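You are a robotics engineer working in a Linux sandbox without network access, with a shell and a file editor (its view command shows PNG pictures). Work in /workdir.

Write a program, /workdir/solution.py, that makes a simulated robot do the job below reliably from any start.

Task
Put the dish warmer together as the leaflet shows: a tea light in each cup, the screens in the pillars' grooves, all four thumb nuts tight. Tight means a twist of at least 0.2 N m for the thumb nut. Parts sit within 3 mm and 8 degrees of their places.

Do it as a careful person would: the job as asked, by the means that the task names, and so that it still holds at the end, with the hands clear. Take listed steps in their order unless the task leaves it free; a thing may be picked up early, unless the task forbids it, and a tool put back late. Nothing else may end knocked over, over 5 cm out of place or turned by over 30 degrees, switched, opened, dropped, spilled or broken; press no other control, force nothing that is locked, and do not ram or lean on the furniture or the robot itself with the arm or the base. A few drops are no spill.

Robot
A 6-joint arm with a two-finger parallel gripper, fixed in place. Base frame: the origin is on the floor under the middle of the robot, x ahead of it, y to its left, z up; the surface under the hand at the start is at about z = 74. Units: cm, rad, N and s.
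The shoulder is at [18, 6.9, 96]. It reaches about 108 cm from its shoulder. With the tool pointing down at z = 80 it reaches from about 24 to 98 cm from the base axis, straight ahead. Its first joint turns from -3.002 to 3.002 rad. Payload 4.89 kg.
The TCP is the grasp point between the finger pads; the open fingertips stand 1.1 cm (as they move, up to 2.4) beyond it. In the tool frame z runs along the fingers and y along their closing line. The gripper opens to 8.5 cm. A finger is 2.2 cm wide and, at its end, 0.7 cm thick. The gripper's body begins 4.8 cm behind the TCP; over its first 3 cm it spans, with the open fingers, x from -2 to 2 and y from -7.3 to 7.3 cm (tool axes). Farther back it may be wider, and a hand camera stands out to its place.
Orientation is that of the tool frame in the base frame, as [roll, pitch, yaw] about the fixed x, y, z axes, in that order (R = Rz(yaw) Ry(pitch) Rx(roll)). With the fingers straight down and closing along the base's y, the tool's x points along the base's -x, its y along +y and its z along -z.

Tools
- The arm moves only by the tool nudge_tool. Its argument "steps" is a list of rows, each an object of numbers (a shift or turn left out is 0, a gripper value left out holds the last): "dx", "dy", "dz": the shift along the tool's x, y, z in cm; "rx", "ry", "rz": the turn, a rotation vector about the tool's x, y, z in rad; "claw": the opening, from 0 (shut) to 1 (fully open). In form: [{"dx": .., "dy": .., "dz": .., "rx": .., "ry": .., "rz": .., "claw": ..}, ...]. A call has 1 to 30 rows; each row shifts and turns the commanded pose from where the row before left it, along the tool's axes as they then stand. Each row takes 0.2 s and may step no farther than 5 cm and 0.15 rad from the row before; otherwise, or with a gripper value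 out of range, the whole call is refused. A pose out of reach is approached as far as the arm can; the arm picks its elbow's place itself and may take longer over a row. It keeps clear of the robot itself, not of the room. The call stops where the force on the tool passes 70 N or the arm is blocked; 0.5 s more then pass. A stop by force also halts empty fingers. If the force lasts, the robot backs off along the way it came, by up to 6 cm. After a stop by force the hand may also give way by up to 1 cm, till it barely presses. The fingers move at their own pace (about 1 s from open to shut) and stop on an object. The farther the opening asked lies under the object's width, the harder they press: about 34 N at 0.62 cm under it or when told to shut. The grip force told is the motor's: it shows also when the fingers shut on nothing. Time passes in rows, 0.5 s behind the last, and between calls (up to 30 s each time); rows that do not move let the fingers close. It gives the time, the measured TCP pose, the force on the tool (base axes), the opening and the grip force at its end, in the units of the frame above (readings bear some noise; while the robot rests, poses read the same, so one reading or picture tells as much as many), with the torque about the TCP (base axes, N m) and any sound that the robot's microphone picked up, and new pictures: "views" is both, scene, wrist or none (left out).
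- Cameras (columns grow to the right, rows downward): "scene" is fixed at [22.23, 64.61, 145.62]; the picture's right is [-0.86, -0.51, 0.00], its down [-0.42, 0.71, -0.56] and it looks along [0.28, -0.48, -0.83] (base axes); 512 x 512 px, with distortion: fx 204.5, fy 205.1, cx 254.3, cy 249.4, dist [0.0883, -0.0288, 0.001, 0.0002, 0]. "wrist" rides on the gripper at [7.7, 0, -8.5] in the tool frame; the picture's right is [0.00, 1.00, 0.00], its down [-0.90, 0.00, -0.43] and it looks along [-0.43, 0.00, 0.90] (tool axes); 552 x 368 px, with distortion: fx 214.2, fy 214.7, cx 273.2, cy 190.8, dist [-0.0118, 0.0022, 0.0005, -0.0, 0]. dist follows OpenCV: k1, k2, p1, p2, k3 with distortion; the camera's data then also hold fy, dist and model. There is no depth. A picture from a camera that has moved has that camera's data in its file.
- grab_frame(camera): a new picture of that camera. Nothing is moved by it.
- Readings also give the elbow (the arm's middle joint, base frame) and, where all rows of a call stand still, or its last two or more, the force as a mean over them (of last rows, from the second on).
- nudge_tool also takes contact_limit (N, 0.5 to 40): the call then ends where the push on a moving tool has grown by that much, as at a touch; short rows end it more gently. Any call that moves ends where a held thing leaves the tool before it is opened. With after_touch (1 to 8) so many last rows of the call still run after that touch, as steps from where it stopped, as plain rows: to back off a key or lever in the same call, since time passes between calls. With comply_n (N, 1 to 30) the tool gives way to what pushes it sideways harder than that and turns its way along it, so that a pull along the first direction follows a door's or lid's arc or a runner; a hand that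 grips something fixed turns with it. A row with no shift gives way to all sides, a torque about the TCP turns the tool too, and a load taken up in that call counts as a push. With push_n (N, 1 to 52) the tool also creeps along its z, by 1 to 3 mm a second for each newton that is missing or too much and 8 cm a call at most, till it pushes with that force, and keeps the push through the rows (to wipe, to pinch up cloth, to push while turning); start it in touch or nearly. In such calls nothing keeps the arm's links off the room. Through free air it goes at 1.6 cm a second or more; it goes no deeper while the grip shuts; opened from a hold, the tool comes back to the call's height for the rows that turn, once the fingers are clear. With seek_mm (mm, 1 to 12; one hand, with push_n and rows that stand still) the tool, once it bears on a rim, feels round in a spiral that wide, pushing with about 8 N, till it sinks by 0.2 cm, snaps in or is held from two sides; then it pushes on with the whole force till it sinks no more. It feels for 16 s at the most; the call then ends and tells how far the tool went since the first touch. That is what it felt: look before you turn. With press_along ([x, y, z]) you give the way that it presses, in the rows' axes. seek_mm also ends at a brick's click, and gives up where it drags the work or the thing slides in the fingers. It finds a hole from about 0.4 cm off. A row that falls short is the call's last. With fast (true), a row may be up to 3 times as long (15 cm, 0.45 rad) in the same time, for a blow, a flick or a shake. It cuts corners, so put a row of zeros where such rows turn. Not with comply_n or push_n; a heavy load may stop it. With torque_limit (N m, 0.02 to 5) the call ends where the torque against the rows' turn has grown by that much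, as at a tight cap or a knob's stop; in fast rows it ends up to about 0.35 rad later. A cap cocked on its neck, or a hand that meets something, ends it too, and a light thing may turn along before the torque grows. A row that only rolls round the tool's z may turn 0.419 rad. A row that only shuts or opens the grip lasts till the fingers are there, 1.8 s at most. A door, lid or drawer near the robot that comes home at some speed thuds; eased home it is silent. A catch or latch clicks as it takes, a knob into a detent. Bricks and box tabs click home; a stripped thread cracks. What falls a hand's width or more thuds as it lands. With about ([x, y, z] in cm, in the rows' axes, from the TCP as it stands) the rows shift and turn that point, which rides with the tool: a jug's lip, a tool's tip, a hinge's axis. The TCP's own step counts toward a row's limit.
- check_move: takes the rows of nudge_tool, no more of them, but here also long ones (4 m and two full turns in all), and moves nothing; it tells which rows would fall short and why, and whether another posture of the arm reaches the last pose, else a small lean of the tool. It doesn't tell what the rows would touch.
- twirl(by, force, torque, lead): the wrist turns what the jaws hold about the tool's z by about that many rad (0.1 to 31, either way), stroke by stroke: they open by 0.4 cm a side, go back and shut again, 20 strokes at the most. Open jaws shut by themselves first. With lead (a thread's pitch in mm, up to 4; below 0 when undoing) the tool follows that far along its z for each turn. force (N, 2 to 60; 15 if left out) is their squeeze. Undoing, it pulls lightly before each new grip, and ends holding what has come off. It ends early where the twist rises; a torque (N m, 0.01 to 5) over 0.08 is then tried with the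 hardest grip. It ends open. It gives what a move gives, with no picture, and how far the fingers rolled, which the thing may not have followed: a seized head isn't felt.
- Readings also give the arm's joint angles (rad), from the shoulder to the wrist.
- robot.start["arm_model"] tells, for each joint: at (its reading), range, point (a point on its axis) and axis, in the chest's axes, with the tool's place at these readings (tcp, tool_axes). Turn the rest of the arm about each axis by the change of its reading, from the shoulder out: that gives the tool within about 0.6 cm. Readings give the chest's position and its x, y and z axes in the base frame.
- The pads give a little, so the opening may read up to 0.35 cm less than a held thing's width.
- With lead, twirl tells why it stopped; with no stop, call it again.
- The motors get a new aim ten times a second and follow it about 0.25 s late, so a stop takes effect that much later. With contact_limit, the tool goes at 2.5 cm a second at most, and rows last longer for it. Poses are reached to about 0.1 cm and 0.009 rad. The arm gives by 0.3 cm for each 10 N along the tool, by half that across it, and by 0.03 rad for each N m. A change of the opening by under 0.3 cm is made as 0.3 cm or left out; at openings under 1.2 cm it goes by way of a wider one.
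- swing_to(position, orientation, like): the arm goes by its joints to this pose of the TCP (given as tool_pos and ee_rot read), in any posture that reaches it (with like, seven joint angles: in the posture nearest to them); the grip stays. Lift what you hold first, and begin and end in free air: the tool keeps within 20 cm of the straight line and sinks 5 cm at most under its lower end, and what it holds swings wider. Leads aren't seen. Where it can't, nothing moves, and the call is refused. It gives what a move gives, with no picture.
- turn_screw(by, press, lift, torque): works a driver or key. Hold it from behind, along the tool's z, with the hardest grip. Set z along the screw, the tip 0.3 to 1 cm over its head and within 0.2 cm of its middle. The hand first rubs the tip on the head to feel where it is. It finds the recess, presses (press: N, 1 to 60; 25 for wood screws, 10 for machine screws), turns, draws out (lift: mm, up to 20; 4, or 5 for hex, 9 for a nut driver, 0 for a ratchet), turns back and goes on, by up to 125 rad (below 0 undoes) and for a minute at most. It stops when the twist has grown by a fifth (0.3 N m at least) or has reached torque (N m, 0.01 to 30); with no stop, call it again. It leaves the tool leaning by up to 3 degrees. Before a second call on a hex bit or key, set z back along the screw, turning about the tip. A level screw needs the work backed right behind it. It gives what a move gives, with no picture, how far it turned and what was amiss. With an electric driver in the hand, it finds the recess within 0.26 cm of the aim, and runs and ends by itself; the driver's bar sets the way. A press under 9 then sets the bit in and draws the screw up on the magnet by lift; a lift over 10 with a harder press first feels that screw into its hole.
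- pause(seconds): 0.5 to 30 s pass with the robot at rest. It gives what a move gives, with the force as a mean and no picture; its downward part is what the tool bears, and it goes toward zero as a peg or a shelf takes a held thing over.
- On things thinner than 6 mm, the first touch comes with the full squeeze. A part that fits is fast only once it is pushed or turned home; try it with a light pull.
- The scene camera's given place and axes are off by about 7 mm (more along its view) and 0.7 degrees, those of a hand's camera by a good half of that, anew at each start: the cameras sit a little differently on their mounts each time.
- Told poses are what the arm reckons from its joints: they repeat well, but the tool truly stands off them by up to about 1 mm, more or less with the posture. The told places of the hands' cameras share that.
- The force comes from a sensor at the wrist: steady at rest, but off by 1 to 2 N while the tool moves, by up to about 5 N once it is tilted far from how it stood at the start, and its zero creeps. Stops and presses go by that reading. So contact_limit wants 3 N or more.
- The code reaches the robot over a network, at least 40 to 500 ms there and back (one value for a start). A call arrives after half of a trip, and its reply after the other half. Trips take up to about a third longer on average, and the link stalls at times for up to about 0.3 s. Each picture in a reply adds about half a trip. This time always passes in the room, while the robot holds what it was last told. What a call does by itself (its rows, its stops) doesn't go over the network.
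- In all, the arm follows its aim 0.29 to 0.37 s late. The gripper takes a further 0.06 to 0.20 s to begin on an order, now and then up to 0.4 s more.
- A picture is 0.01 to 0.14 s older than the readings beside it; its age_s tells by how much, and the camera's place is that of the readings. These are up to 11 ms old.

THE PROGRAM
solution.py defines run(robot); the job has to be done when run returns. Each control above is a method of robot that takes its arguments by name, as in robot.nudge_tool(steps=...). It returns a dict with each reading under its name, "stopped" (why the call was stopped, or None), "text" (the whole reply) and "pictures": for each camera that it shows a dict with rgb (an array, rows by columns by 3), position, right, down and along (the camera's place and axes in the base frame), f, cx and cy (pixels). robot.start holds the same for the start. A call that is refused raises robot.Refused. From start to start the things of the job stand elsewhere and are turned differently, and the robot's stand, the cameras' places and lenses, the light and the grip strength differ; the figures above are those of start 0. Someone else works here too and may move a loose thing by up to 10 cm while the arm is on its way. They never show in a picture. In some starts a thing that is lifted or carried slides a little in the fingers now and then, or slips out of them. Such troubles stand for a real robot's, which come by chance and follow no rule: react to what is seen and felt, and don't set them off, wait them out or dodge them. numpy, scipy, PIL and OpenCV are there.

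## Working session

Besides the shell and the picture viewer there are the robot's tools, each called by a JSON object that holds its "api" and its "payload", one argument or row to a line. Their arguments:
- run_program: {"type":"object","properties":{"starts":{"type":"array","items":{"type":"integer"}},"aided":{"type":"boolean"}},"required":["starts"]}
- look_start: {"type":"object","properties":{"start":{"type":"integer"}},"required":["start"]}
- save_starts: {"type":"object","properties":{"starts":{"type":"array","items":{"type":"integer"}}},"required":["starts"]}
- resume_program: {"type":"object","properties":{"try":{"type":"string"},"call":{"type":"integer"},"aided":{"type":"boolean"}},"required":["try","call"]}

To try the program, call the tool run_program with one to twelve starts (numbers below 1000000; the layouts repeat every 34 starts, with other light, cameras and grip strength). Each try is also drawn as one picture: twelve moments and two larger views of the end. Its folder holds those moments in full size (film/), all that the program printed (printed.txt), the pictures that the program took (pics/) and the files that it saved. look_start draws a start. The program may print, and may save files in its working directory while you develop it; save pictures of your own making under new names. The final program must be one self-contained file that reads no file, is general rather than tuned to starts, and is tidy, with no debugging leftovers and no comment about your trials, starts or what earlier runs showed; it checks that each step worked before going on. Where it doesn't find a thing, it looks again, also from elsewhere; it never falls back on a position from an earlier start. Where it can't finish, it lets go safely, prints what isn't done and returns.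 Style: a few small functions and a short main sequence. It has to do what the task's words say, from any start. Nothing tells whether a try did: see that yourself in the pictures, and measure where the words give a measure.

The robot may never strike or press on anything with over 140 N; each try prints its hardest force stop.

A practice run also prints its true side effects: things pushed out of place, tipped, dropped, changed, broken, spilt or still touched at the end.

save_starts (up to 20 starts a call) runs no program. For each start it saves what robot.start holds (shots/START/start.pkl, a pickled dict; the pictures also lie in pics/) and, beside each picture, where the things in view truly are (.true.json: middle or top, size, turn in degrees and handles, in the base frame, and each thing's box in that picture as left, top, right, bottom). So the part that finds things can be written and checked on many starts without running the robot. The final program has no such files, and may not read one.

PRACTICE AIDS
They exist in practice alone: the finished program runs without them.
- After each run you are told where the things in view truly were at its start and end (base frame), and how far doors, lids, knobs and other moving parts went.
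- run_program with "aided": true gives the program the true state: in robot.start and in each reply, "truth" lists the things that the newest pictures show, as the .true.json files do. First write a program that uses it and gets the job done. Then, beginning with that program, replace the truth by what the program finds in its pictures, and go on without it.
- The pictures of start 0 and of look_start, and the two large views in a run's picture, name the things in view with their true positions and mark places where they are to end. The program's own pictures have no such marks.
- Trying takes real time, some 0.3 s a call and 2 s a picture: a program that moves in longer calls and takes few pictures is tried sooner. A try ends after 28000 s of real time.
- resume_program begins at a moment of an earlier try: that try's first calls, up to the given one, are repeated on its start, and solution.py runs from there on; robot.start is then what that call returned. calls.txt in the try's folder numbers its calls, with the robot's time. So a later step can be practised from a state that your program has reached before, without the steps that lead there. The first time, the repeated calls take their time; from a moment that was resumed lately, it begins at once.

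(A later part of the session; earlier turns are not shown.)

```bash
cd /workdir; cat dev/src/e_find.py dev/src/f_bench.py
```

```text
# ---------------------------------------------------------------- finding parts in a picture

CELL = 0.3


def footprint(thing):
    """The thing's outline from above, as a picture centred on its middle."""
    half = int(np.linalg.norm(thing.kind.size) / 2 / CELL) + 5
    shape = np.zeros((2 * half + 1,) * 2, np.uint8)
    for box in thing.kind.blocks:
        corners = (carry(thing.pose, list(itertools.product(*box.T))) - thing.middle)[:, :2] / CELL + half
        cv2.fillConvexPoly(shape, cv2.convexHull(corners.round().astype(np.int32)), 1)
    return shape


def guesses(view, kind, rest, centre, span):
    """Poses within span of centre, and resting at its height, at which the picture has the kind's
    colour in the kind's outline, each with how well it does, the best first."""
    steps = np.arange(-span - kind.size.max() / 2, span + kind.size.max() / 2, CELL)
    cells = np.dstack([*np.meshgrid(centre[0] + steps, centre[1] + steps), np.zeros((len(steps),) * 2)])
    levels = [view.project(cells + (centre[2] + z) * UP) for z in rest.levels]
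    clear = np.min([sample(view.clear, pixels) for pixels in levels], axis=0)
    colour = np.min([sample(view.masks[kind.colour], pixels) for pixels in levels], axis=0) * clear
    if colour.sum() < 10:
        return []
    things, scores = [Thing(kind, upright(0, 0, centre[2], yaw) @ rest.pose) for yaw in rest.yaws], []
    for thing in things:
        inside = footprint(thing)
        around = cv2.dilate(inside, np.ones((7, 7))) - cv2.dilate(inside, np.ones((3, 3)))
        within, without = (cv2.filter2D(colour, -1, part / part.sum(), borderType=0)
                           / np.maximum(cv2.filter2D(clear, -1, part / part.sum(), borderType=0), 0.6)
                           for part in (inside, around))
        scores.append(within - without)
    score, which = np.max(scores, axis=0), np.argmax(scores, axis=0)
    peaks = np.argwhere((score > 0.2) & (score == cv2.dilate(score, np.ones((9, 9)))))
    peaks = sorted(map(tuple, peaks), key=lambda peak: -score[peak])[:2 * kind.count + 4]
    return [(shifted(things[which[peak]].pose, (cells[peak] - things[which[peak]].middle) * (1, 1, 0)), score[peak])
            for peak in peaks]


def level_shifts(thing, view, span):
    """A grid of shifts up to span, about a pixel apart."""
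    step = np.linalg.norm(thing.middle - view.camera[:3, 3]) / view.picture["f"] * 1.3
    steps = np.linspace(-span, span, 2 * math.ceil(span / step) + 1)
    return np.array(list(itertools.product(steps, steps, [0])))


def sweep(thing, view, shifts, turns=(0,), others=()):
    """Moves the thing by the one of shifts and the one of turns at which most edges agree."""
    start, frame, best = thing.pose, pose(thing.middle), (-1, thing.pose)
    for turn in turns:
        thing.pose = nudged(frame, (0, 0, 0, 0, 0, turn)) @ start
        points, normals, _ = view.edges(thing, others)
        if len(points):
            points, normals = (rows[::len(points) // 200 + 1] for rows in (points, normals))
            doubled = np.c_[normals[:, 0] ** 2 - normals[:, 1] ** 2, 2 * normals.prod(1)]
            scores = (sample(view.field, view.project(points + shifts[:, None])) * doubled).sum(2).mean(1)
            best = max(best, (scores.max(), shifted(thing.pose, shifts[scores.argmax()])), key=lambda b: b[0])
    thing.pose = best[1]


def support(thing, view, others=()):
    """The share of the thing's visible edges that the picture bears out, and the share visible."""
    points, normals, shown = view.edges(thing, others)
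    if len(points) < 8:
        return 0.0, 0.0
    pixels = view.project(points)
    offsets, contrast = view.nearest_edges(pixels, normals, 1.5)
    field = sample(view.field, pixels)
    aligned = np.cos(np.arctan2(field[:, 1], field[:, 0]) - 2 * np.arctan2(normals[:, 1], normals[:, 0]))
    return (ramp(contrast, 0.03, 0.1) * ramp(abs(offsets), 1.3, 0.7) * ramp(aligned, 0.3, 0.7)).mean(), shown


def evidence(thing, view, others=()):
    """How many more of the thing's edge samples show than a bare half."""
    return (support(thing, view, others)[0] - 0.5) * len(view.edges(thing, others)[0])


def coloured(thing, view, others=()):
    """The share of the kind's colour just inside the thing's visible edges, or just inside those of its top."""
    points = view.edges(thing, others)[0]
    top = points[:, 2] > thing.points[:, 2].max() - 0.1
    if top.sum() < 8:
        return 0.0
    inward = (thing.middle - points) * (1, 1, 0)
    pixels = view.project(points + 0.25 * inward / np.linalg.norm(inward, axis=1, keepdims=True))
    shares = sample(view.masks[thing.kind.colour], pixels)
    return max(shares.mean(), shares[top].mean())


def on_table(thing, view, others=()):
    """The share of table among what the picture shows round the thing."""
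    inside = footprint(thing)
    around = cv2.dilate(inside, np.ones((11, 11))) - cv2.dilate(inside, np.ones((9, 9)))
    cells = (np.argwhere(around)[:, ::-1] - len(inside) // 2) * CELL + thing.middle[:2]
    cells = np.c_[cells, np.full(len(cells), TABLE)]
    pixels = view.project(cells)
    shown = sample(view.clear, pixels) * ~view.hidden(cells, [thing, *others])
    return sample(view.masks["table"], pixels) @ shown / (shown.sum() + 1)


def wrong_way_up(thing, view, others=()):
    """Tells whether the picture clearly shows the thing the other way up than believed.
    A tea light is alike at both ends but for its wick, a dark speck that fades with distance.
    A nut's hub may be lost in shade or glare, so not seeing it proves nothing."""
    if thing.kind is NUT and thing.fallen:
        return False
    if thing.kind is not TEA:
        over = thing.turned_over()
        over.held = thing.held
        return evidence(over, view, others) > evidence(thing, view, others) + 8
    eye = view.camera[:3, 3] - thing.middle
    facing = eye @ thing.pose[:3, 2] / np.linalg.norm(eye)
    grey = cv2.GaussianBlur(view.light.mean(2), (0, 0), 0.6) + 1e-3
    specks = grey / cv2.morphologyEx(grey, cv2.MORPH_CLOSE, np.ones((7, 7)))
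    centre = [(x, y, np.sign(facing)) for x, y in itertools.product(np.arange(-0.4, 0.41, 0.05), repeat=2)]
    darkest = sample(specks, view.project(carry(thing.pose, TEA.middle + centre))).min()
    faintest = 0.75 + 0.028 * (np.linalg.norm(eye) - 13)
    return facing > 0.25 and darkest > faintest or facing < -0.25 and darkest < min(faintest, 0.85)


def settle(thing, view, span, turns, others=()):
    """Finds the exact place of a thing that lies about where it is believed to be."""
    sweep(thing, view, level_shifts(thing, view, span), turns, others)
    fit(thing, [view], pose(thing.middle), (0.5, 0.5, 0, 0, 0, 0.1 * (len(turns) > 1)), others, reaches=(2, 1.5, 1.5))
    return support(thing, view, others)
# ---------------------------------------------------------------- the table and what is on it

GROUND = np.dstack([*np.meshgrid(np.arange(150.0), np.arange(-125.0, 125)), np.full((250, 150), TABLE)])
CARRY_HEIGHT = 11.0


def at_ground(chart, points):
    return sample(chart.astype(np.float32), np.atleast_2d(points)[:, :2] - GROUND[0, 0, :2])


def slant(camera, points):
    ray = points - camera[:3, 3]
    return np.linalg.norm(ray[..., :2], axis=-1) / -ray[..., 2]


class Bench:
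    """The arm, the things that it has seen, and charts of where it has seen bare table and paper.
    Mirages are sightings of fallen parts that came to nothing."""

    def __init__(self, robot):
        self.robot, self.arm, self.mount, self.calibrated = robot, Arm(robot), np.eye(4), False
        self.things, self.held, self.grip = [], None, None
        self.strayed, self.mirages, self.troubles = set(), [], 0
        self.seen, self.bare, self.white = np.zeros((3, *GROUND.shape[:2]), np.float32)

    def of(self, kind):
        return [thing for thing in self.things if thing.kind is kind]

    @property
    def base(self):
        return self.of(BASE)[0]

    def seated(self, kind):
        return [thing for thing in self.base.riders if thing.kind is kind]

    def loose(self, kind):
        return [thing for thing in self.of(kind) if thing.seat is None]

    def missing(self, kind):
        return len(self.of(kind)) < kind.count

    def forget(self, thing):
        """Gives a part up as gone; from now on, parts of its kind may lie any way up."""
        self.things.remove(thing)
        self.strayed.add(thing.kind)
        self.mirages += [thing] * (thing.fallen and not thing.held)

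    def release(self):
        """Notes that the hand has left its part where it is."""
        if self.held:
            self.held.pose, self.held.held, self.held = self.arm.tool @ self.grip, False, None

    def others(self, *left_out):
        riders = [rider for thing in left_out if thing for rider in thing.riders]
        return [thing for thing in self.things if thing not in left_out and thing not in riders]

    def cloud(self, *left_out):
        points = [thing.points for thing in self.others(self.held, *left_out)]
        return np.vstack(points + [np.zeros((1, 3))])

    def boxes(self, opening):
        """The boxes of the hand and of what it holds."""
        if not self.held:
            return hand_boxes(opening)
        load = carry(self.grip, self.held.kind.points)
        return np.vstack([hand_boxes(opening), [(load.min(0), load.max(0))]])

    def table(self, with_robot=True):
        """For each cell, how far it lies inside the table as far as seen, or the room round the robot."""
        cells = np.argwhere(cv2.erode(np.uint8(self.bare > 0.7), np.ones((5, 5))))[:, ::-1]
        room = circle(25, *(SHOULDER - GROUND[0, 0])[:2]) if with_robot or not len(cells) else []
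        hull = cv2.fillConvexPoly(np.zeros(self.bare.shape, np.uint8), cv2.convexHull(np.int32([*cells, *room])), 1)
        return cv2.distanceTransform(hull, cv2.DIST_L2, 5)

    def view(self):
        pictures = self.arm.reply.get("pictures") or self.robot.grab_frame(camera="wrist")["pictures"]
        if self.held:
            self.held.pose = self.arm.tool @ self.grip
        return View(pictures["wrist"], self.arm.tool, self.arm.opening, self.mount)

    def routes(self, goal, boxes):
        """Ways to goal, the plainest first: straight, or up, across and down."""
        def aloft(tool, height, radius):
            inward = max(0, math.dist(tool[:2, 3], SHOULDER[:2]) - radius) * heading(azimuth(tool[:3, 3]))
            return shifted(tool, max(0, TABLE + height - lowest(tool, boxes)) * UP - inward)
        if apart(self.arm.aim, goal) < 10 and clearance(self.arm.aim, boxes, self.cloud()) > 0.5:
            yield [goal]
        for height, radius in itertools.product((CARRY_HEIGHT, 16, 22, 29), (120, 86, 80, 68)):
            first, last = (aloft(tool, height, radius) for tool in (self.arm.aim, goal))
            yield [first, last, goal]
            way = straight_way(first, last)
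            middle = way[len(way) // 2]
            middle[:2, 3] = (SHOULDER + 50 * heading(azimuth(middle[:3, 3])))[:2]
            yield [first, middle, last, goal]

    def travel(self, goal, opening=None):
        """Takes the hand to goal by a clear way, and returns the picture from there."""
        now, then = self.boxes(self.arm.opening), self.boxes(opening or self.arm.opening)
        cloud = self.cloud()
        wanted = 0.8 * min(2, clearance(self.arm.aim, now, cloud), clearance(goal, then, cloud))
        for route in self.routes(goal, np.vstack([now, then])):
            legs = [straight_way(a, b, 2)[1:] for a, b in zip([self.arm.aim] + route, route)]
            if all(clearance(tool, now if leg is legs[0] else then, cloud) >= max(wanted, 0)
                   for leg in legs for tool in leg):
                for i, tool in enumerate(route):
                    if tool is goal or not np.allclose(tool, self.arm.aim, atol=0.05) and not np.allclose(tool, goal):
                        self.arm.move(tool, opening if i or tool is goal else None, look=tool is goal)
                return self.view()
        raise Trouble("there is no clear way for the hand")


def chart(bench, view):
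    pixels = view.project(GROUND)
    shown = sample(view.clear, pixels) * (slant(view.camera, GROUND) < 1.5)
    bench.seen += shown
    bench.bare += shown * sample(view.masks["table"], pixels)
    bench.white += shown * sample(view.masks["pale"], pixels)


def follow(bench, view, target=None):
    """Corrects the places of the loose parts that the picture shows well, and forgets those that are gone."""
    for thing in bench.others(bench.held):
        kind, before, others = thing.kind, thing.pose, bench.others(thing)
        in_view = not thing.fallen and slant(view.camera, thing.middle) < 1.0
        if thing.seat is None and kind in KINDS[1:] and (thing is target or in_view):
            if view.edges(thing, others)[2] > (0.2 if thing is target else 0.7):
                turns = (0, -0.04, 0.04) if kind.period or abs(thing.up[2]) < 0.5 else (0,)
                if settle(thing, view, 1.0 + kind.large, turns, others)[0] < thing.sure - 0.25:
                    thing.pose = before
                    if thing is target or not kind.large:
                        bench.forget(thing)


def plausible(bench, view, thing, likeness, taken):
    """Tells whether a guess is worth a closer check. One of a fallen part has to meet more.
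    A screen that has left the rack may lie on anything."""
    if thing.fallen:
        taken = taken + bench.of(RACK)
        if likeness < (0.62 if thing.kind.colour == "pale" else 0.42) or at_ground(bench.table(False), thing.middle) < 0.5:
            return False
    if thing.kind is SCREEN and bench.of(RACK):
        taken = [other for other in taken if other.kind is SCREEN]
        if not thing.fallen or view.hidden(thing.middle[None], taken)[0]:
            return False
    return slant(view.camera, thing.middle) < 1.2 and all(other.gap(thing.middle) > 0.8 for other in taken)


def sightings(bench, view, kind, centre, span, others):
    """Parts of this kind that the picture shows on the table round centre where none of the others is, the surest first."""
    strayed, found = kind in bench.strayed and [other.kind for other in others].count(kind) < kind.count, []
    for rest in RESTS[kind][:None if strayed else 1]:
        taken = [other for other in others if other.kind in KINDS]
        for guess, likeness in guesses(view, kind, rest, (*centre[:2], TABLE), span):
            thing = Thing(kind, guess)
            if plausible(bench, view, thing, likeness, taken):
                taken += [thing] * kind.large
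                score, shown = settle(thing, view, 1.5 if kind.large else 1.0, rest.turns, others)
                lenient = strayed and not thing.fallen
                if ((score > thing.sure - 0.1 * lenient or kind.large and likeness > 0.68) and shown > 0.65
                        and (kind is SCREEN and thing.fallen
                             or on_table(thing, view, others) > (0.1 if kind is SCREEN else 0.3 if lenient else 0.5))):
                    found.append(thing)
    return sorted(found, key=lambda thing: -evidence(thing, view, others))


def spots_on_base(bench, view, kind, centre, span):
    """Parts of this kind on the base round centre, by their colour alone, for they may lean; the likeliest first."""
    alike, eye = [other for other in bench.things if other.kind.colour == kind.colour], view.camera[:3, 3]
    options = [(likeness + 0.1 * (rest is RESTS[kind][0]), Thing(kind, guess), rest) for rest in RESTS[kind]
               for guess, likeness in guesses(view, kind, rest, centre, span)]
    for likeness, thing, rest in sorted(options, key=lambda option: -option[0]):
        behind = eye + (thing.middle - eye) * (eye[2] - TABLE) / (eye[2] - thing.middle[2])
        if (likeness > 0.55 and slant(view.camera, thing.middle) < 1.0 and bench.base.gap(thing.middle) < 0.8
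                and not view.hidden(behind[None], alike)[0]):
            settle(thing, view, 0.4, rest.turns, bench.things)
            yield thing


def identify(bench, view, target):
    """Sees from close by how a part lies that may have fallen."""
    others = bench.others(target)
    for thing in sightings(bench, view, target.kind, target.middle, 3, others)[:1]:
        if target.gap(thing.middle) < 3:
            agrees = thing.pose[:3, 2] @ target.pose[:3, 2] > -0.5
            target.pose = (thing if agrees else thing.turned_over()).pose
    if wrong_way_up(target, view, others):
        target.pose = target.turned_over().pose


def notice(bench, view, target=None):
    """Brings what is known of the table up to date with a picture."""
    if target and target.kind in bench.strayed and not target.kind.large:
        identify(bench, view, target)
    follow(bench, view, target)
    for kind in KINDS:
        if bench.missing(kind) or not kind.large:
            for thing in sightings(bench, view, kind, view.tool[:3, 3], 40 if bench.missing(kind) else 10, bench.things):
                if all(other.gap(thing.middle) > 0.5 for other in bench.of(kind) + bench.mirages * thing.fallen):
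                    bench.things.append(thing)
    screens = bench.loose(SCREEN)
    if len(screens) == 2 and apart(screens[0].pose, screens[1].pose) < 6 and not (bench.calibrated and SCREEN in bench.strayed):
        rack = upright(*(screens[0].middle + screens[1].middle)[:2] / 2, TABLE, yaw_of(screens[0].pose))
        bench.things = bench.others(*bench.of(RACK)) + [Thing(RACK, rack)]


def viewpoints(bench):
    """Poses high over the table, clear of its walls."""
    inside = bench.table()
    for radius, angle, lean in itertools.product((38, 50, 62, 74, 84), np.arange(-1.6, 1.7, 0.16), (-0.25, 0, 0.25)):
        tool = hand_pose((SHOULDER + radius * heading(angle)) * (1, 1, 0) + 104 * UP, angle, lean * heading(angle))
        if reachable(tool) and at_ground(inside, [tool[:3, 3], *posture(tool)[3]]).min() > 13:
            yield tool


def survey(bench, looks=25):
    """Looks down on the table, round the known parts first and ever more steeply.
    After each look it yields whether it has covered their surroundings."""
    view, cells = bench.view(), GROUND[::3, ::3]
    clear, on_hand = cv2.erode(view.clear, np.ones((25, 25))), inverse(view.tool) @ view.camera

    def slants(tool):
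        steep = slant(tool @ on_hand, cells)
        return np.where((sample(clear, view.project(cells, tool @ on_hand)) > 0.5) & (steep < 1.0), steep, 3.0)

    best = slants(view.tool)
    for _ in range(looks):
        chart(bench, view)
        notice(bench, view)
        gaps = [thing.gap(cells) for thing in bench.things if thing.kind in KINDS]
        wanted = np.exp(-(np.min(gaps, axis=0) / 22) ** 2) + 0.02 if gaps else 1
        wanted *= ((bench.table() > 0) | (bench.seen < 0.5))[::3, ::3]
        gains = [(np.sum(wanted * np.maximum(best - slants(tool), 0)), tool) for tool in viewpoints(bench)]
        if not gains:
            raise Trouble("the camera shows no table")
        gain, tool = max(gains, key=lambda option: option[0] / (150 + apart(option[1], view.tool)))
        yield np.sum(wanted * (best - slants(tool) > 1.5)) < 15
        view = bench.travel(tool, FULL_OPENING)
        best = np.minimum(best, slants(tool))


def find_leaflet(bench):
    """Finds the leaflet's stand by its lower margin, which has table before it and at both ends."""
    paper = (bench.white - bench.bare) / np.maximum(bench.seen, 1)
    offsets = np.dstack([*np.meshgrid(*[np.arange(-28.0, 29)] * 2), np.zeros((57, 57))])
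    options = []
    for yaw in azimuth(bench.base.middle) + np.arange(-1.3, 1.3, 0.03):
        x, y = offsets @ heading(yaw), abs(offsets @ heading(yaw + math.pi / 2))
        margin, front, ends = (part / part.sum() for part in (
            (abs(x - 2) < 2) & (y < 21), (abs(x + 2) < 2) & (y < 21), (abs(x - 1.5) < 1.5) & (abs(y - 24) < 3)))
        score = cv2.filter2D(paper, -1, margin - front - 0.5 * ends) * (bench.base.gap(GROUND) < 30)
        options.append((score.max(), upright(*GROUND.reshape(-1, 3)[score.argmax()], yaw)))
    score, place = max(options, key=lambda option: option[0])
    if score > 1:
        bench.things.append(Thing(LEAFLET, place))


def over(bench, place, yaw, height, lean=0.0, aside=0.0):
    """Yields the pose, if there is one, from which the camera faces a place on the table."""
    place = (*place[:2], TABLE + height) + (3 - 22 * lean) * heading(yaw) + aside * heading(yaw + math.pi / 2)
    tools = [hand_pose(place - back * heading(azimuth(place)), yaw, lean * heading(yaw)) for back in range(0, 25, 3)]
    boxes, cloud = bench.boxes(bench.arm.opening), bench.cloud()
    yield from itertools.islice((tool for tool in tools if clearance(tool, boxes, cloud) > 2), 1)


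def look_below(bench):
    """Looks from higher up at the table under the hand."""
    for tool in over(bench, bench.arm.aim[:3, 3], yaw_and_lean(bench.arm.aim)[0], 20):
        notice(bench, bench.travel(tool, FULL_OPENING))


def look_down_on(bench, thing):
    """Finds a part on the base anew from straight above, where its place does not depend on its height."""
    yaw = azimuth(thing.middle) + 1.5 * (bench.troubles % 3 - 1)
    for tool in over(bench, thing.middle + 4.7 * heading(yaw), yaw, thing.floor - TABLE + 15):
        view = bench.travel(tool, FULL_OPENING)
        spots = spots_on_base(bench, view, thing.kind, (*thing.middle[:2], thing.floor), 2)
        return next((spot for spot in spots if apart(spot.pose, thing.pose) < 4), None)


def calibrate(bench):
    """Finds how the camera truly sits on the hand, from views of the base from all sides."""
    base, ahead = bench.base, azimuth(bench.base.middle)
    spots = ((0, 29), (0, 22, 0, 9), (0, 22, 0, -9), (-1.3, 18), (-2.6, 22), (-2.6, 14), (0, 16, 0.3), (0, 14), (1.3, 18), (2.6, 22))
    views = [bench.travel(tool, FULL_OPENING) for turn, *rest in spots for tool in over(bench, base.middle, ahead + turn, *rest)]
    others = bench.others(base)
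    for view in views[:1]:
        sweep(base, view, level_shifts(base, view, 2.5), (0, -0.04, 0.04), others)
    for reaches in ((10, 8, 6, 4, 3), (3, 2, 1.5, 1.5)):
        fit(base, views, base.pose, (1, 1, 0, 0, 0, 0.05), others, (0.5, 0.5, 0.5, 0.01, 0.01, 0.01), reaches)
    if len(views) < 5 or np.mean([support(base, view, others)[0] for view in views]) < 0.55:
        raise Trouble("the views of the base do not agree")
    bench.mount, bench.calibrated, bench.strayed = inverse(views[0].told) @ views[0].camera, True, set()
    for view in views[:3]:
        notice(bench, view)


def get_bearings(bench):
    bench.things = []
    for covered in survey(bench):
        if covered and not any(map(bench.missing, KINDS)):
            break
    if not bench.of(BASE):
        raise Trouble("the base was not found")
    find_leaflet(bench)
    calibrate(bench)
```

```bash
cd /workdir; cat dev/src/g_hand.py
```

```text
# ---------------------------------------------------------------- taking and putting down

ANY_LEAN = ALL_ROUND
OPEN_BY, RELEASE_BY = 1.7, 1.1


def pinch_pose(kind, pinch, lean):
    """The tool in the part's frame, leaning about its closing line."""
    x, y, tips, yaw, width, roll = (*pinch, 0)[:6]
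    half = min(kind.middle[2], tips + 0.5)
    tip = (x, y, half + (tips - half) * math.cos(lean)) + math.sin(lean) * heading(yaw)
    return pose(turn=(roll, 0, 0)) @ hand_pose(tip, yaw, lean * heading(yaw)) @ pose((0, 0, -tip_depth(width)))


def backed(tool):
    """The tool drawn back along itself, as far as the reach allows."""
    ways = [tool @ pose((0, 0, -back)) for back in (7, 5.5, 4)]
    return next((way for way in ways if reachable(way)), ways[-1])


def grips(bench, thing, goals, pinches, leans):
    """The ways to grip the thing so that the hand stays off the table here, and at one of the goals
    meets it only just before the thing does."""
    def level(tool):
        return tool[2, 2] < -0.5 and abs(tool[2, 1]) < 0.2
    floors = [carry(place, thing.kind.points)[:, 2].min() for place in (thing.pose, *goals)]
    for pinch, lean in itertools.product(pinches, leans):
        start, fingers = pinch_pose(thing.kind, pinch, lean), hand_boxes(pinch[4])
        if not (level(thing.pose @ start) and reachable(thing.pose @ start)):
            continue
        for goal, floor in zip(goals, floors[1:]):
            hold = start
            if level(goal @ hold):
                for place, limit in ((thing.pose, max(TABLE, floors[0] + min(0.18, pinch[2]))), (goal, floor - 0.25)):
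                    lift = max(0, limit - lowest(place @ hold, fingers))
                    hold = inverse(place) @ raised(place @ hold, lift)
                if math.dist(hold[:3, 3], start[:3, 3]) < (1.5 if thing.kind.large else 0.9):
                    yield thing.pose @ hold, goal @ hold, pinch[4]


def best_grip(bench, thing, goals, pinches, leans):
    """The tool's pose at the thing and at a goal, and the width there, with the most room.
    After each trouble it favours another side."""
    cloud, rooms = bench.cloud(thing), {}

    def room(tool, opening, above):
        key = (tool.round(2).tobytes(), opening)
        if key not in rooms:
            ways = raised(tool, above), raised(tool, 3), backed(tool)
            rooms[key] = min(clearance(way, hand_boxes(opening), cloud) for way in ways)
        return rooms[key]

    def effort(grip):
        here, there, width = grip
        return (sum(8 * math.acos(min(1, -tool[2, 2])) ** 2 + 0.1 * posture(tool)[1] ** 2 for tool in (here, there))
                + 0.15 * abs(posture(here)[1] - posture(bench.arm.tool)[1]) + width / 2
                + 0.3 * bench.troubles * math.cos(posture(here)[1] + 2.4 * bench.troubles)
                + 0.1 * math.dist(carry(there, (7.7, 0, 0))[:2], bench.base.middle[:2]))

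    best, most = None, 0.1
    for grip in sorted(grips(bench, thing, goals, pinches, leans), key=effort):
        free = min(room(grip[0], grip[2] + OPEN_BY, 0), room(grip[1], grip[2] + RELEASE_BY, 1.0), 1.0)
        if free > most + 0.02:
            best, most = grip, free
        if most == 1.0:
            break
    return best


def shut_on(bench, thing, width):
    """Shuts the fingers, on a tea light's thin foil only gently."""
    bench.arm.fingers(width - 0.4 if thing.kind is TEA else 0, look=True)


def take(bench, thing, goals, pinches, leans=(0,)):
    """Looks at the thing from close by and grips it. Returns the goal that this grip suits, or
    None where no grip suits any, or the closer look shows the thing to lie another way up."""
    arm, name, up = bench.arm, thing.kind.name, thing.up
    for looks in range(6):
        grip = best_grip(bench, thing, goals, pinches, leans)
        if grip is None or thing.up @ up < 0.7:
            return None
        here, there, width = grip
        if looks and apart(backed(here), arm.tool) < 1.5 and np.linalg.norm(turn_of(here @ inverse(arm.tool))) < 0.15:
            break
        notice(bench, bench.travel(backed(here), width + OPEN_BY), thing)
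        if thing not in bench.things:
            raise Trouble(f"the {name} is not where it was seen")
    else:
        raise Trouble(f"the looks at the {name} do not agree")
    arm.move(backed(here), width + OPEN_BY)
    if arm.move(here, step=1.5, touch=6) and math.dist(arm.tool[:3, 3], here[:3, 3]) > 0.3:
        raise Trouble(f"the fingers met something over the {name}")
    shut_on(bench, thing, width)
    if abs(arm.opening - width) > (0.7 if thing.fallen and thing.kind.large else 0.35):
        bench.strayed.add(thing.kind)
        if thing.fallen and bench.troubles > 1:
            bench.forget(thing)
        raise Trouble(f"the fingers shut to {arm.opening:.1f} cm on the {name}")
    return there @ inverse(here) @ thing.pose if hold(bench, thing, here) else None


def hold(bench, thing, aim):
    """Sees how the thing sits in the fingers that shut on it at aim. Lets go if it is the other way up."""
    bench.held, bench.grip, thing.held = thing, inverse(aim) @ thing.pose, True
    bench.grip[2, 3] += (inverse(bench.arm.tool) @ aim)[2, 3]
    view = bench.view()
    if thing.kind is SCREEN and bench.arm.opening < 1:
        check_screen(bench, view)
    elif thing.kind in bench.strayed and not thing.kind.large and wrong_way_up(thing, view):
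        let_go(bench)
        thing.pose = thing.turned_over().pose
    else:
        fit_held(bench, view, (0.15, 0.08, 0.02, 0, 0, 0.01))
    if bench.base.gap(thing.middle) > 0:
        thing.home = thing.pose
    return thing.held


def fit_held(bench, view, doubt):
    frame = view.tool.copy()
    frame[:3, 3] = carry(view.tool, (0, 0, tip_depth(bench.arm.opening) - 0.7))
    fit(bench.held, [view], frame, doubt, reaches=(4, 2, 1.5))
    bench.grip = inverse(view.tool) @ bench.held.pose


def check_held(bench, view):
    """Sees whether the part has slid down in the fingers, and where it is now."""
    thing, before = bench.held, bench.held.pose
    slides = [x * view.tool[:3, 0] - z * UP for x in (0, -0.1, 0.1) for z in np.arange(-0.1, 1.2, 0.1)]
    sweep(thing, view, np.array(slides))
    doubt = (0.12, 0.05, 0.15, 0, 0.04, 0.01)
    if np.linalg.norm(view.project(thing.middle) - view.project(carry(before, thing.kind.middle))) < 1.5:
        thing.pose, doubt = before, (0.04, 0.04, 0.02, 0, 0.003, 0.004)
    fit_held(bench, view, doubt)
    if support(thing, view)[0] < 0.3:
        raise Trouble(f"the {thing.kind.name} does not show in the fingers")


def check_screen(bench, view):
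    """Sees how far along a level screen is held, by where it stops standing out from both sides:
    at the corner of its top and, seen from beyond its end, again at that of its foot."""
    screen, along = bench.held, np.arange(8.3, 12.5, 0.02)
    fit_held(bench, view, (0, 0.05, 0, 0, 0, 0.004))
    way = np.sign(screen.pose[:3, 0] @ view.tool[:3, 0])
    lines = carry(screen.pose, [[(way * x, y, SCREEN.size[2]) for x in along] for y in (-0.3, 0, 0.3)])
    left, top, right = sample(view.light, view.project(lines)) ** 0.45
    ridge = np.minimum(np.linalg.norm(top - left, axis=1), np.linalg.norm(top - right, axis=1))
    before, after = (np.convolve(ridge, half, "valid") for half in np.repeat(np.eye(2)[::-1], 5, axis=1) / 5)
    ends, drops = along[4:-5] + 0.01, (before - after) / (before + after + 0.3)
    eye = carry(inverse(screen.pose), view.camera[:3, 3]) * (way, 1, 1)
    feet = ends + np.maximum(eye[0] - ends, 0) * SCREEN.size[2] / eye[2]
    end = ends[np.argmax(drops + 0.6 * np.interp(feet, ends, drops))]
    bench.grip = bench.grip @ pose((way * (end - SCREEN.size[0] / 2), 0, 0))
    screen.pose = view.tool @ bench.grip
    if support(screen, view)[0] < 0.3:
        raise Trouble("the screen does not show in the fingers")


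def let_go(bench):
    bench.release()
    bench.arm.fingers(bench.arm.opening + RELEASE_BY)
    bench.arm.move(backed(bench.arm.aim), step=2, look=True)


def put_down(bench, goal):
    """Sets the held part down by touch, however it sits in the fingers."""
    tool, thing = goal @ inverse(bench.grip), bench.held
    bench.travel(raised(tool, 6))
    for _ in range(3):
        bench.arm.move(raised(tool, -0.6), step=1, touch=8 if thing.kind is SCREEN else 4)
        if bench.arm.tool[2, 3] < tool[2, 3] + 0.5:
            break
    let_go(bench)
    thing.pose = goal


def free_places(bench, thing):
    """Places on bare table in easy reach, the near and roomy ones first."""
    bare = cv2.erode(cv2.morphologyEx(np.uint8(bench.bare > 0.7), cv2.MORPH_CLOSE, np.ones((7, 7))), np.ones((15, 15)))
    cells = GROUND[(bare > 0) & (bench.table() > 18) & (abs(np.linalg.norm(GROUND - SHOULDER, axis=2) - 65) < 18)]
    room = np.min([other.gap(cells) for other in bench.others(thing)], axis=0) - thing.kind.size.max() / 2
    return cells[np.argsort(np.linalg.norm(cells - thing.middle, axis=1) - 8 * np.minimum(room, 20))]


def as_it_lies(thing):
    return shifted(thing.pose, -thing.middle * (1, 1, 0) - thing.floor * UP)


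def fetch(bench, thing):
    """Sets a small part down at a free place: upright if one grip can do that, else on its edge,
    which is half way there, else as it lies but turned."""
    kind, up, place = thing.kind, thing.up, free_places(bench, thing)[0]
    standing = [np.eye(4)] + [Rest(kind, FLIPPED).pose] * (kind is PILLAR)
    on_edge = [Rest(kind, ON_EDGE).pose @ pose(turn=spin * UP) for spin in ALL_ROUND[:12] if up[2] < -0.5]
    for rests, yaws in ((standing, ALL_ROUND[::3]), (on_edge, ALL_ROUND[::3]), ([as_it_lies(thing)], ALL_ROUND[5:13:2])):
        goal = take(bench, thing, [upright(*place, yaw) @ rest for yaw in yaws for rest in rests], kind.pinches, ANY_LEAN)
        if goal is not None:
            return put_down(bench, goal)
        if thing.up @ up < 0.7:
            return
    bench.forget(thing)


def lift_off(bench, thing):
    """Takes a small part off the base however it lies there, and sees how it comes to lie on the table."""
    arm, kind, place = bench.arm, thing.kind, free_places(bench, thing)[0]
    goals = [upright(*place, yaw) @ as_it_lies(thing) for yaw in ALL_ROUND[::6]]
    grip = best_grip(bench, thing, goals, [*kind.pinches, *kind.handles], ANY_LEAN)
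    if grip is None:
        raise Trouble(f"there is no room to grip the {kind.name} that lies on the base")
    here, there, width = grip
    bench.travel(backed(here), width + OPEN_BY)
    arm.move(here, step=1.5, touch=6)
    shut_on(bench, thing, width)
    if arm.opening < 1:
        raise Trouble(f"the fingers missed the {kind.name} that lies on the base")
    bench.things.append(thing)
    bench.held, bench.grip, thing.held = thing, inverse(arm.tool) @ thing.pose, True
    thing.home = there @ inverse(here) @ thing.pose
    put_down(bench, thing.home)
    bench.things.remove(thing)
    look_below(bench)


def drag(bench, thing, farthest, force, near_enough):
    """Draws a large part over the table, by the shortest clear way after which it is near_enough."""
    cloud = bench.cloud(thing)
    cloud = cloud[cloud[:, 2] < TABLE + thing.kind.size[2]]
    inward = azimuth(thing.middle) + math.pi
    ways = [length * heading(inward + turn) for length in np.linspace(0, farthest, 10)[1:]
            for turn in sorted(np.linspace(-1.2, 1.2, 13), key=abs)]
    wanted = min(2.0, 0.9 * thing.gap(cloud).min())
    for way in ways:
        if near_enough(shifted(thing.pose, way)) and all(
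                thing.gap(cloud - share * way).min() >= wanted for share in np.linspace(0.1, 1, 10)):
            pinches, leans = [*thing.kind.pinches, *thing.kind.handles], np.arange(-6, 7) * math.pi / 18
            if take(bench, thing, [shifted(thing.pose, way)], pinches, leans) is None:
                raise Trouble(f"there is no room to grip the {thing.kind.name}")
            bench.arm.move(shifted(bench.arm.aim, way), step=1, touch=force)
            let_go(bench)
            thing.pose = upright(*thing.pose[:2, 3], TABLE, yaw_of(thing.pose))
            return
    raise Trouble(f"there is no clear way to draw the {thing.kind.name} nearer")


# ---------------------------------------------------------------- a fallen screen

SCOOP_OPENING, SCOOP_SLOPE = 3.0, 0.8
SCREEN_LEANS = (0, 0.17, -0.17, 0.35, -0.35)


def fit_fallen(place, views, others):
    """The screen near a place that the pictures bear out best, at any height and slope, and how well they do."""
    options, screens = [], [other for other in others if other.kind is SCREEN]
    for view, roll, floor in itertools.product(views, np.arange(-2, 4) * math.pi / 6, (0.5, 2.5)):
        rest = Rest(SCREEN, (roll, 0, 0), (0.3, 0.7), floor)
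        things = (Thing(SCREEN, guess) for guess, _ in guesses(view, SCREEN, rest, (*place[:2], TABLE), 6))
        for thing in itertools.islice((thing for thing in things if not view.hidden(thing.middle[None], screens)[0]), 1):
            settle(thing, view, 1.0, rest.turns, others)
            frame = upright(*thing.middle, yaw_of(thing.pose))
            fit(thing, views, frame, (0.5, 0.5, 1, 0.3, 0.1, 0.05), others, reaches=(9, 6, 4, 3, 2, 1.5))
            top = thing.middle + thing.pose[:3, 2] * np.sign(thing.up[2]) * SCREEN.middle[2]
            if all(np.linalg.norm(other.points - top, axis=1).min() > 0.6 for other in screens):
                options.append((np.mean([support(thing, view, others)[0] for view in views]), thing))
    return max(options, key=lambda option: option[0], default=(0, None))


def find_fallen(bench, place, yaw):
    """Looks at a place from three sides, and notes and returns the screen that lies or stands there.
    Its pose is so chosen that its y and z point upward."""
    yaw = azimuth(place) + wrap(yaw - azimuth(place), math.pi)
    views = [bench.travel(tool, FULL_OPENING) for aside in (-8, 8, 0) for tool in over(bench, place, yaw, 17, 0, aside)]
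    score, screen = fit_fallen(place, views, bench.things)
    if score < 0.5:
        return None
    screen = screen if screen.up[2] > 0 else screen.turned_over()
    screen.pose = raised(screen.pose, max(0, TABLE - screen.floor)) @ pose(turn=math.pi * (screen.up[1] < 0) * UP)
    if not screen.fallen:
        screen.pose = upright(*carry(screen.pose, SCREEN.size[2] * UP) - SCREEN.size[2] * UP, yaw_of(screen.pose))
    bench.things.append(screen)
    return screen


def scoops(bench, screen, lying, goals):
    """The ways to slide one finger under the screen's upper edge and tip it up about the lower one.
    Each is the tool's pose under the edge, its pose for shutting, the screen's pose then, and a goal."""
    cloud, boxes = bench.cloud(screen), hand_boxes(SCOOP_OPENING)

    def clear(*tools):
        return all(lowest(tool, boxes) > TABLE + 0.05 + PLATE_TOP * (bench.base.gap(tool[:3, 3]) == 0)
                   and clearance(tool, boxes, cloud) > 0.05 for tool in tools)

    sides = [side for side in (lying, Thing(SCREEN, lying).turned_over().pose) if side[2, 2] > -0.15]
    for (depth, gap), lean, side, pinch in itertools.product(((0, 0.8), (0.2, 0.45), (0.6, 0.35)), SCREEN_LEANS, sides, SCREEN.pinches):
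        way, grip = np.sign(side[2, 1]), pinch_pose(SCREEN, pinch, lean)
        tipped = side @ pose(turn=(-way * max(0, SCOOP_SLOPE - math.asin(side[2, 2])), 0, 0))
        aside = way * tipped[:3, 1] * (SCOOP_OPENING / 2 - 0.15 - gap) + depth * tipped[:3, 2]
        under = shifted(tipped @ grip, (side - tipped)[:3, 2] * SCREEN.size[2] + aside)
        if clear(under, backed(under), tipped @ grip, raised(tipped @ grip, 3)):
            for goal in goals:
                if all(clearance(raised(goal @ grip, z), hand_boxes(1.4), cloud) > 0.5 for z in (1, 9)):
                    yield under, tipped @ grip, tipped, goal


def scoop(bench, screen, under, shut, tipped):
    arm = bench.arm
    bench.travel(backed(under), SCOOP_OPENING)
    arm.move(under, step=1, touch=6)
    arm.move(shut, step=0.7)
    arm.fingers(0)
    arm.move(raised(arm.aim, 1.5), step=1, look=True)
    if arm.opening > 0.7:
        raise Trouble("the fingers did not get the fallen screen by its faces")
    screen.pose = raised(tipped, 1.5)
    try:
        hold(bench, screen, arm.aim)
    finally:
        slots = [rack.pose @ slot for rack in bench.of(RACK) for slot in SLOTS]
        screen.home = max(slots, default=tipped, key=lambda slot: min(
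            (apart(slot, other.pose) for other in bench.of(SCREEN) if other is not screen), default=0))


def lay_out(bench, screen, goals):
    """Takes a fallen screen by its long edges and lays it on the tea lights, its upper edge jutting out.
    Tells whether there was room for that."""
    slope = math.asin(screen.up[2])
    width = SCREEN.size[2] * math.cos(slope) + SCREEN.size[1] * math.sin(slope)
    pinches = [(x, -SCREEN.size[2] / 2 * math.cos(slope), -0.45, yaw, width, slope - math.pi / 2)
               for x in (0, -5, 5, -9, 9, -10, 10) for yaw in LENGTHWISE]
    places = [bench.base.pose @ pose(turn=yaw * UP) @ pose((x, 1.3, PLATE_TOP + CUP_FLOOR + TEA.size[2] + 0.15), ON_SIDE)
              for yaw in LENGTHWISE for x in (0, -2.5, 2.5)]
    places = [place @ pose(turn=(-slope, 0, 0)) for place in places if any(scoops(bench, screen, place, goals))]
    goal = take(bench, screen, places, pinches, SCREEN_LEANS)
    if goal is not None:
        put_down(bench, goal)
    return goal is not None


def shove(bench, screen):
    """Draws a fallen screen to where it has more room, with the shut fingers pressed on it."""
    cloud, arm = bench.cloud(screen), bench.arm
    ways = [6 * heading(yaw) for yaw in ALL_ROUND]
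    ways.sort(key=lambda way: sum((screen.gap(cloud - share * way) < room).sum() for share, room in ((0.3, 0.1), (0.6, 0.1), (1, 2))))
    for way, lean, yaw in itertools.product(ways[:6], (0, 0.3), ALL_ROUND[::2]):
        tool = hand_pose(screen.middle, yaw, lean * heading(azimuth(screen.middle))) @ pose((0, 0, -tip_depth(0)))
        if all(clearance(at, hand_boxes(0), cloud) > 0.3 for at in (backed(tool), tool, shifted(tool, way))):
            bench.travel(backed(tool), 0)
            arm.move(tool @ pose((0, 0, 0.5)), step=1, touch=4)
            arm.move(shifted(arm.aim, way), step=0.5, push=7)
            arm.move(backed(arm.aim))
            screen.pose = shifted(screen.pose, way)
            return
    raise Trouble("there is no room for the hand at the fallen screen")


def take_fallen(bench, screen, goals):
    """Grips a fallen screen by its faces, if need be after laying it out for that. Returns the goal
    that the grip suits, or None where it is not there or there is no room at it."""
    for _ in range(3):
        bench.things.remove(screen)
        sighted, screen = screen, find_fallen(bench, screen.middle, yaw_of(screen.pose))
        if screen is None:
            return bench.mirages.append(sighted)
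        for *poses, goal in scoops(bench, screen, screen.pose, goals):
            scoop(bench, screen, *poses)
            return goal
        if not lay_out(bench, screen, goals):
            return None
```

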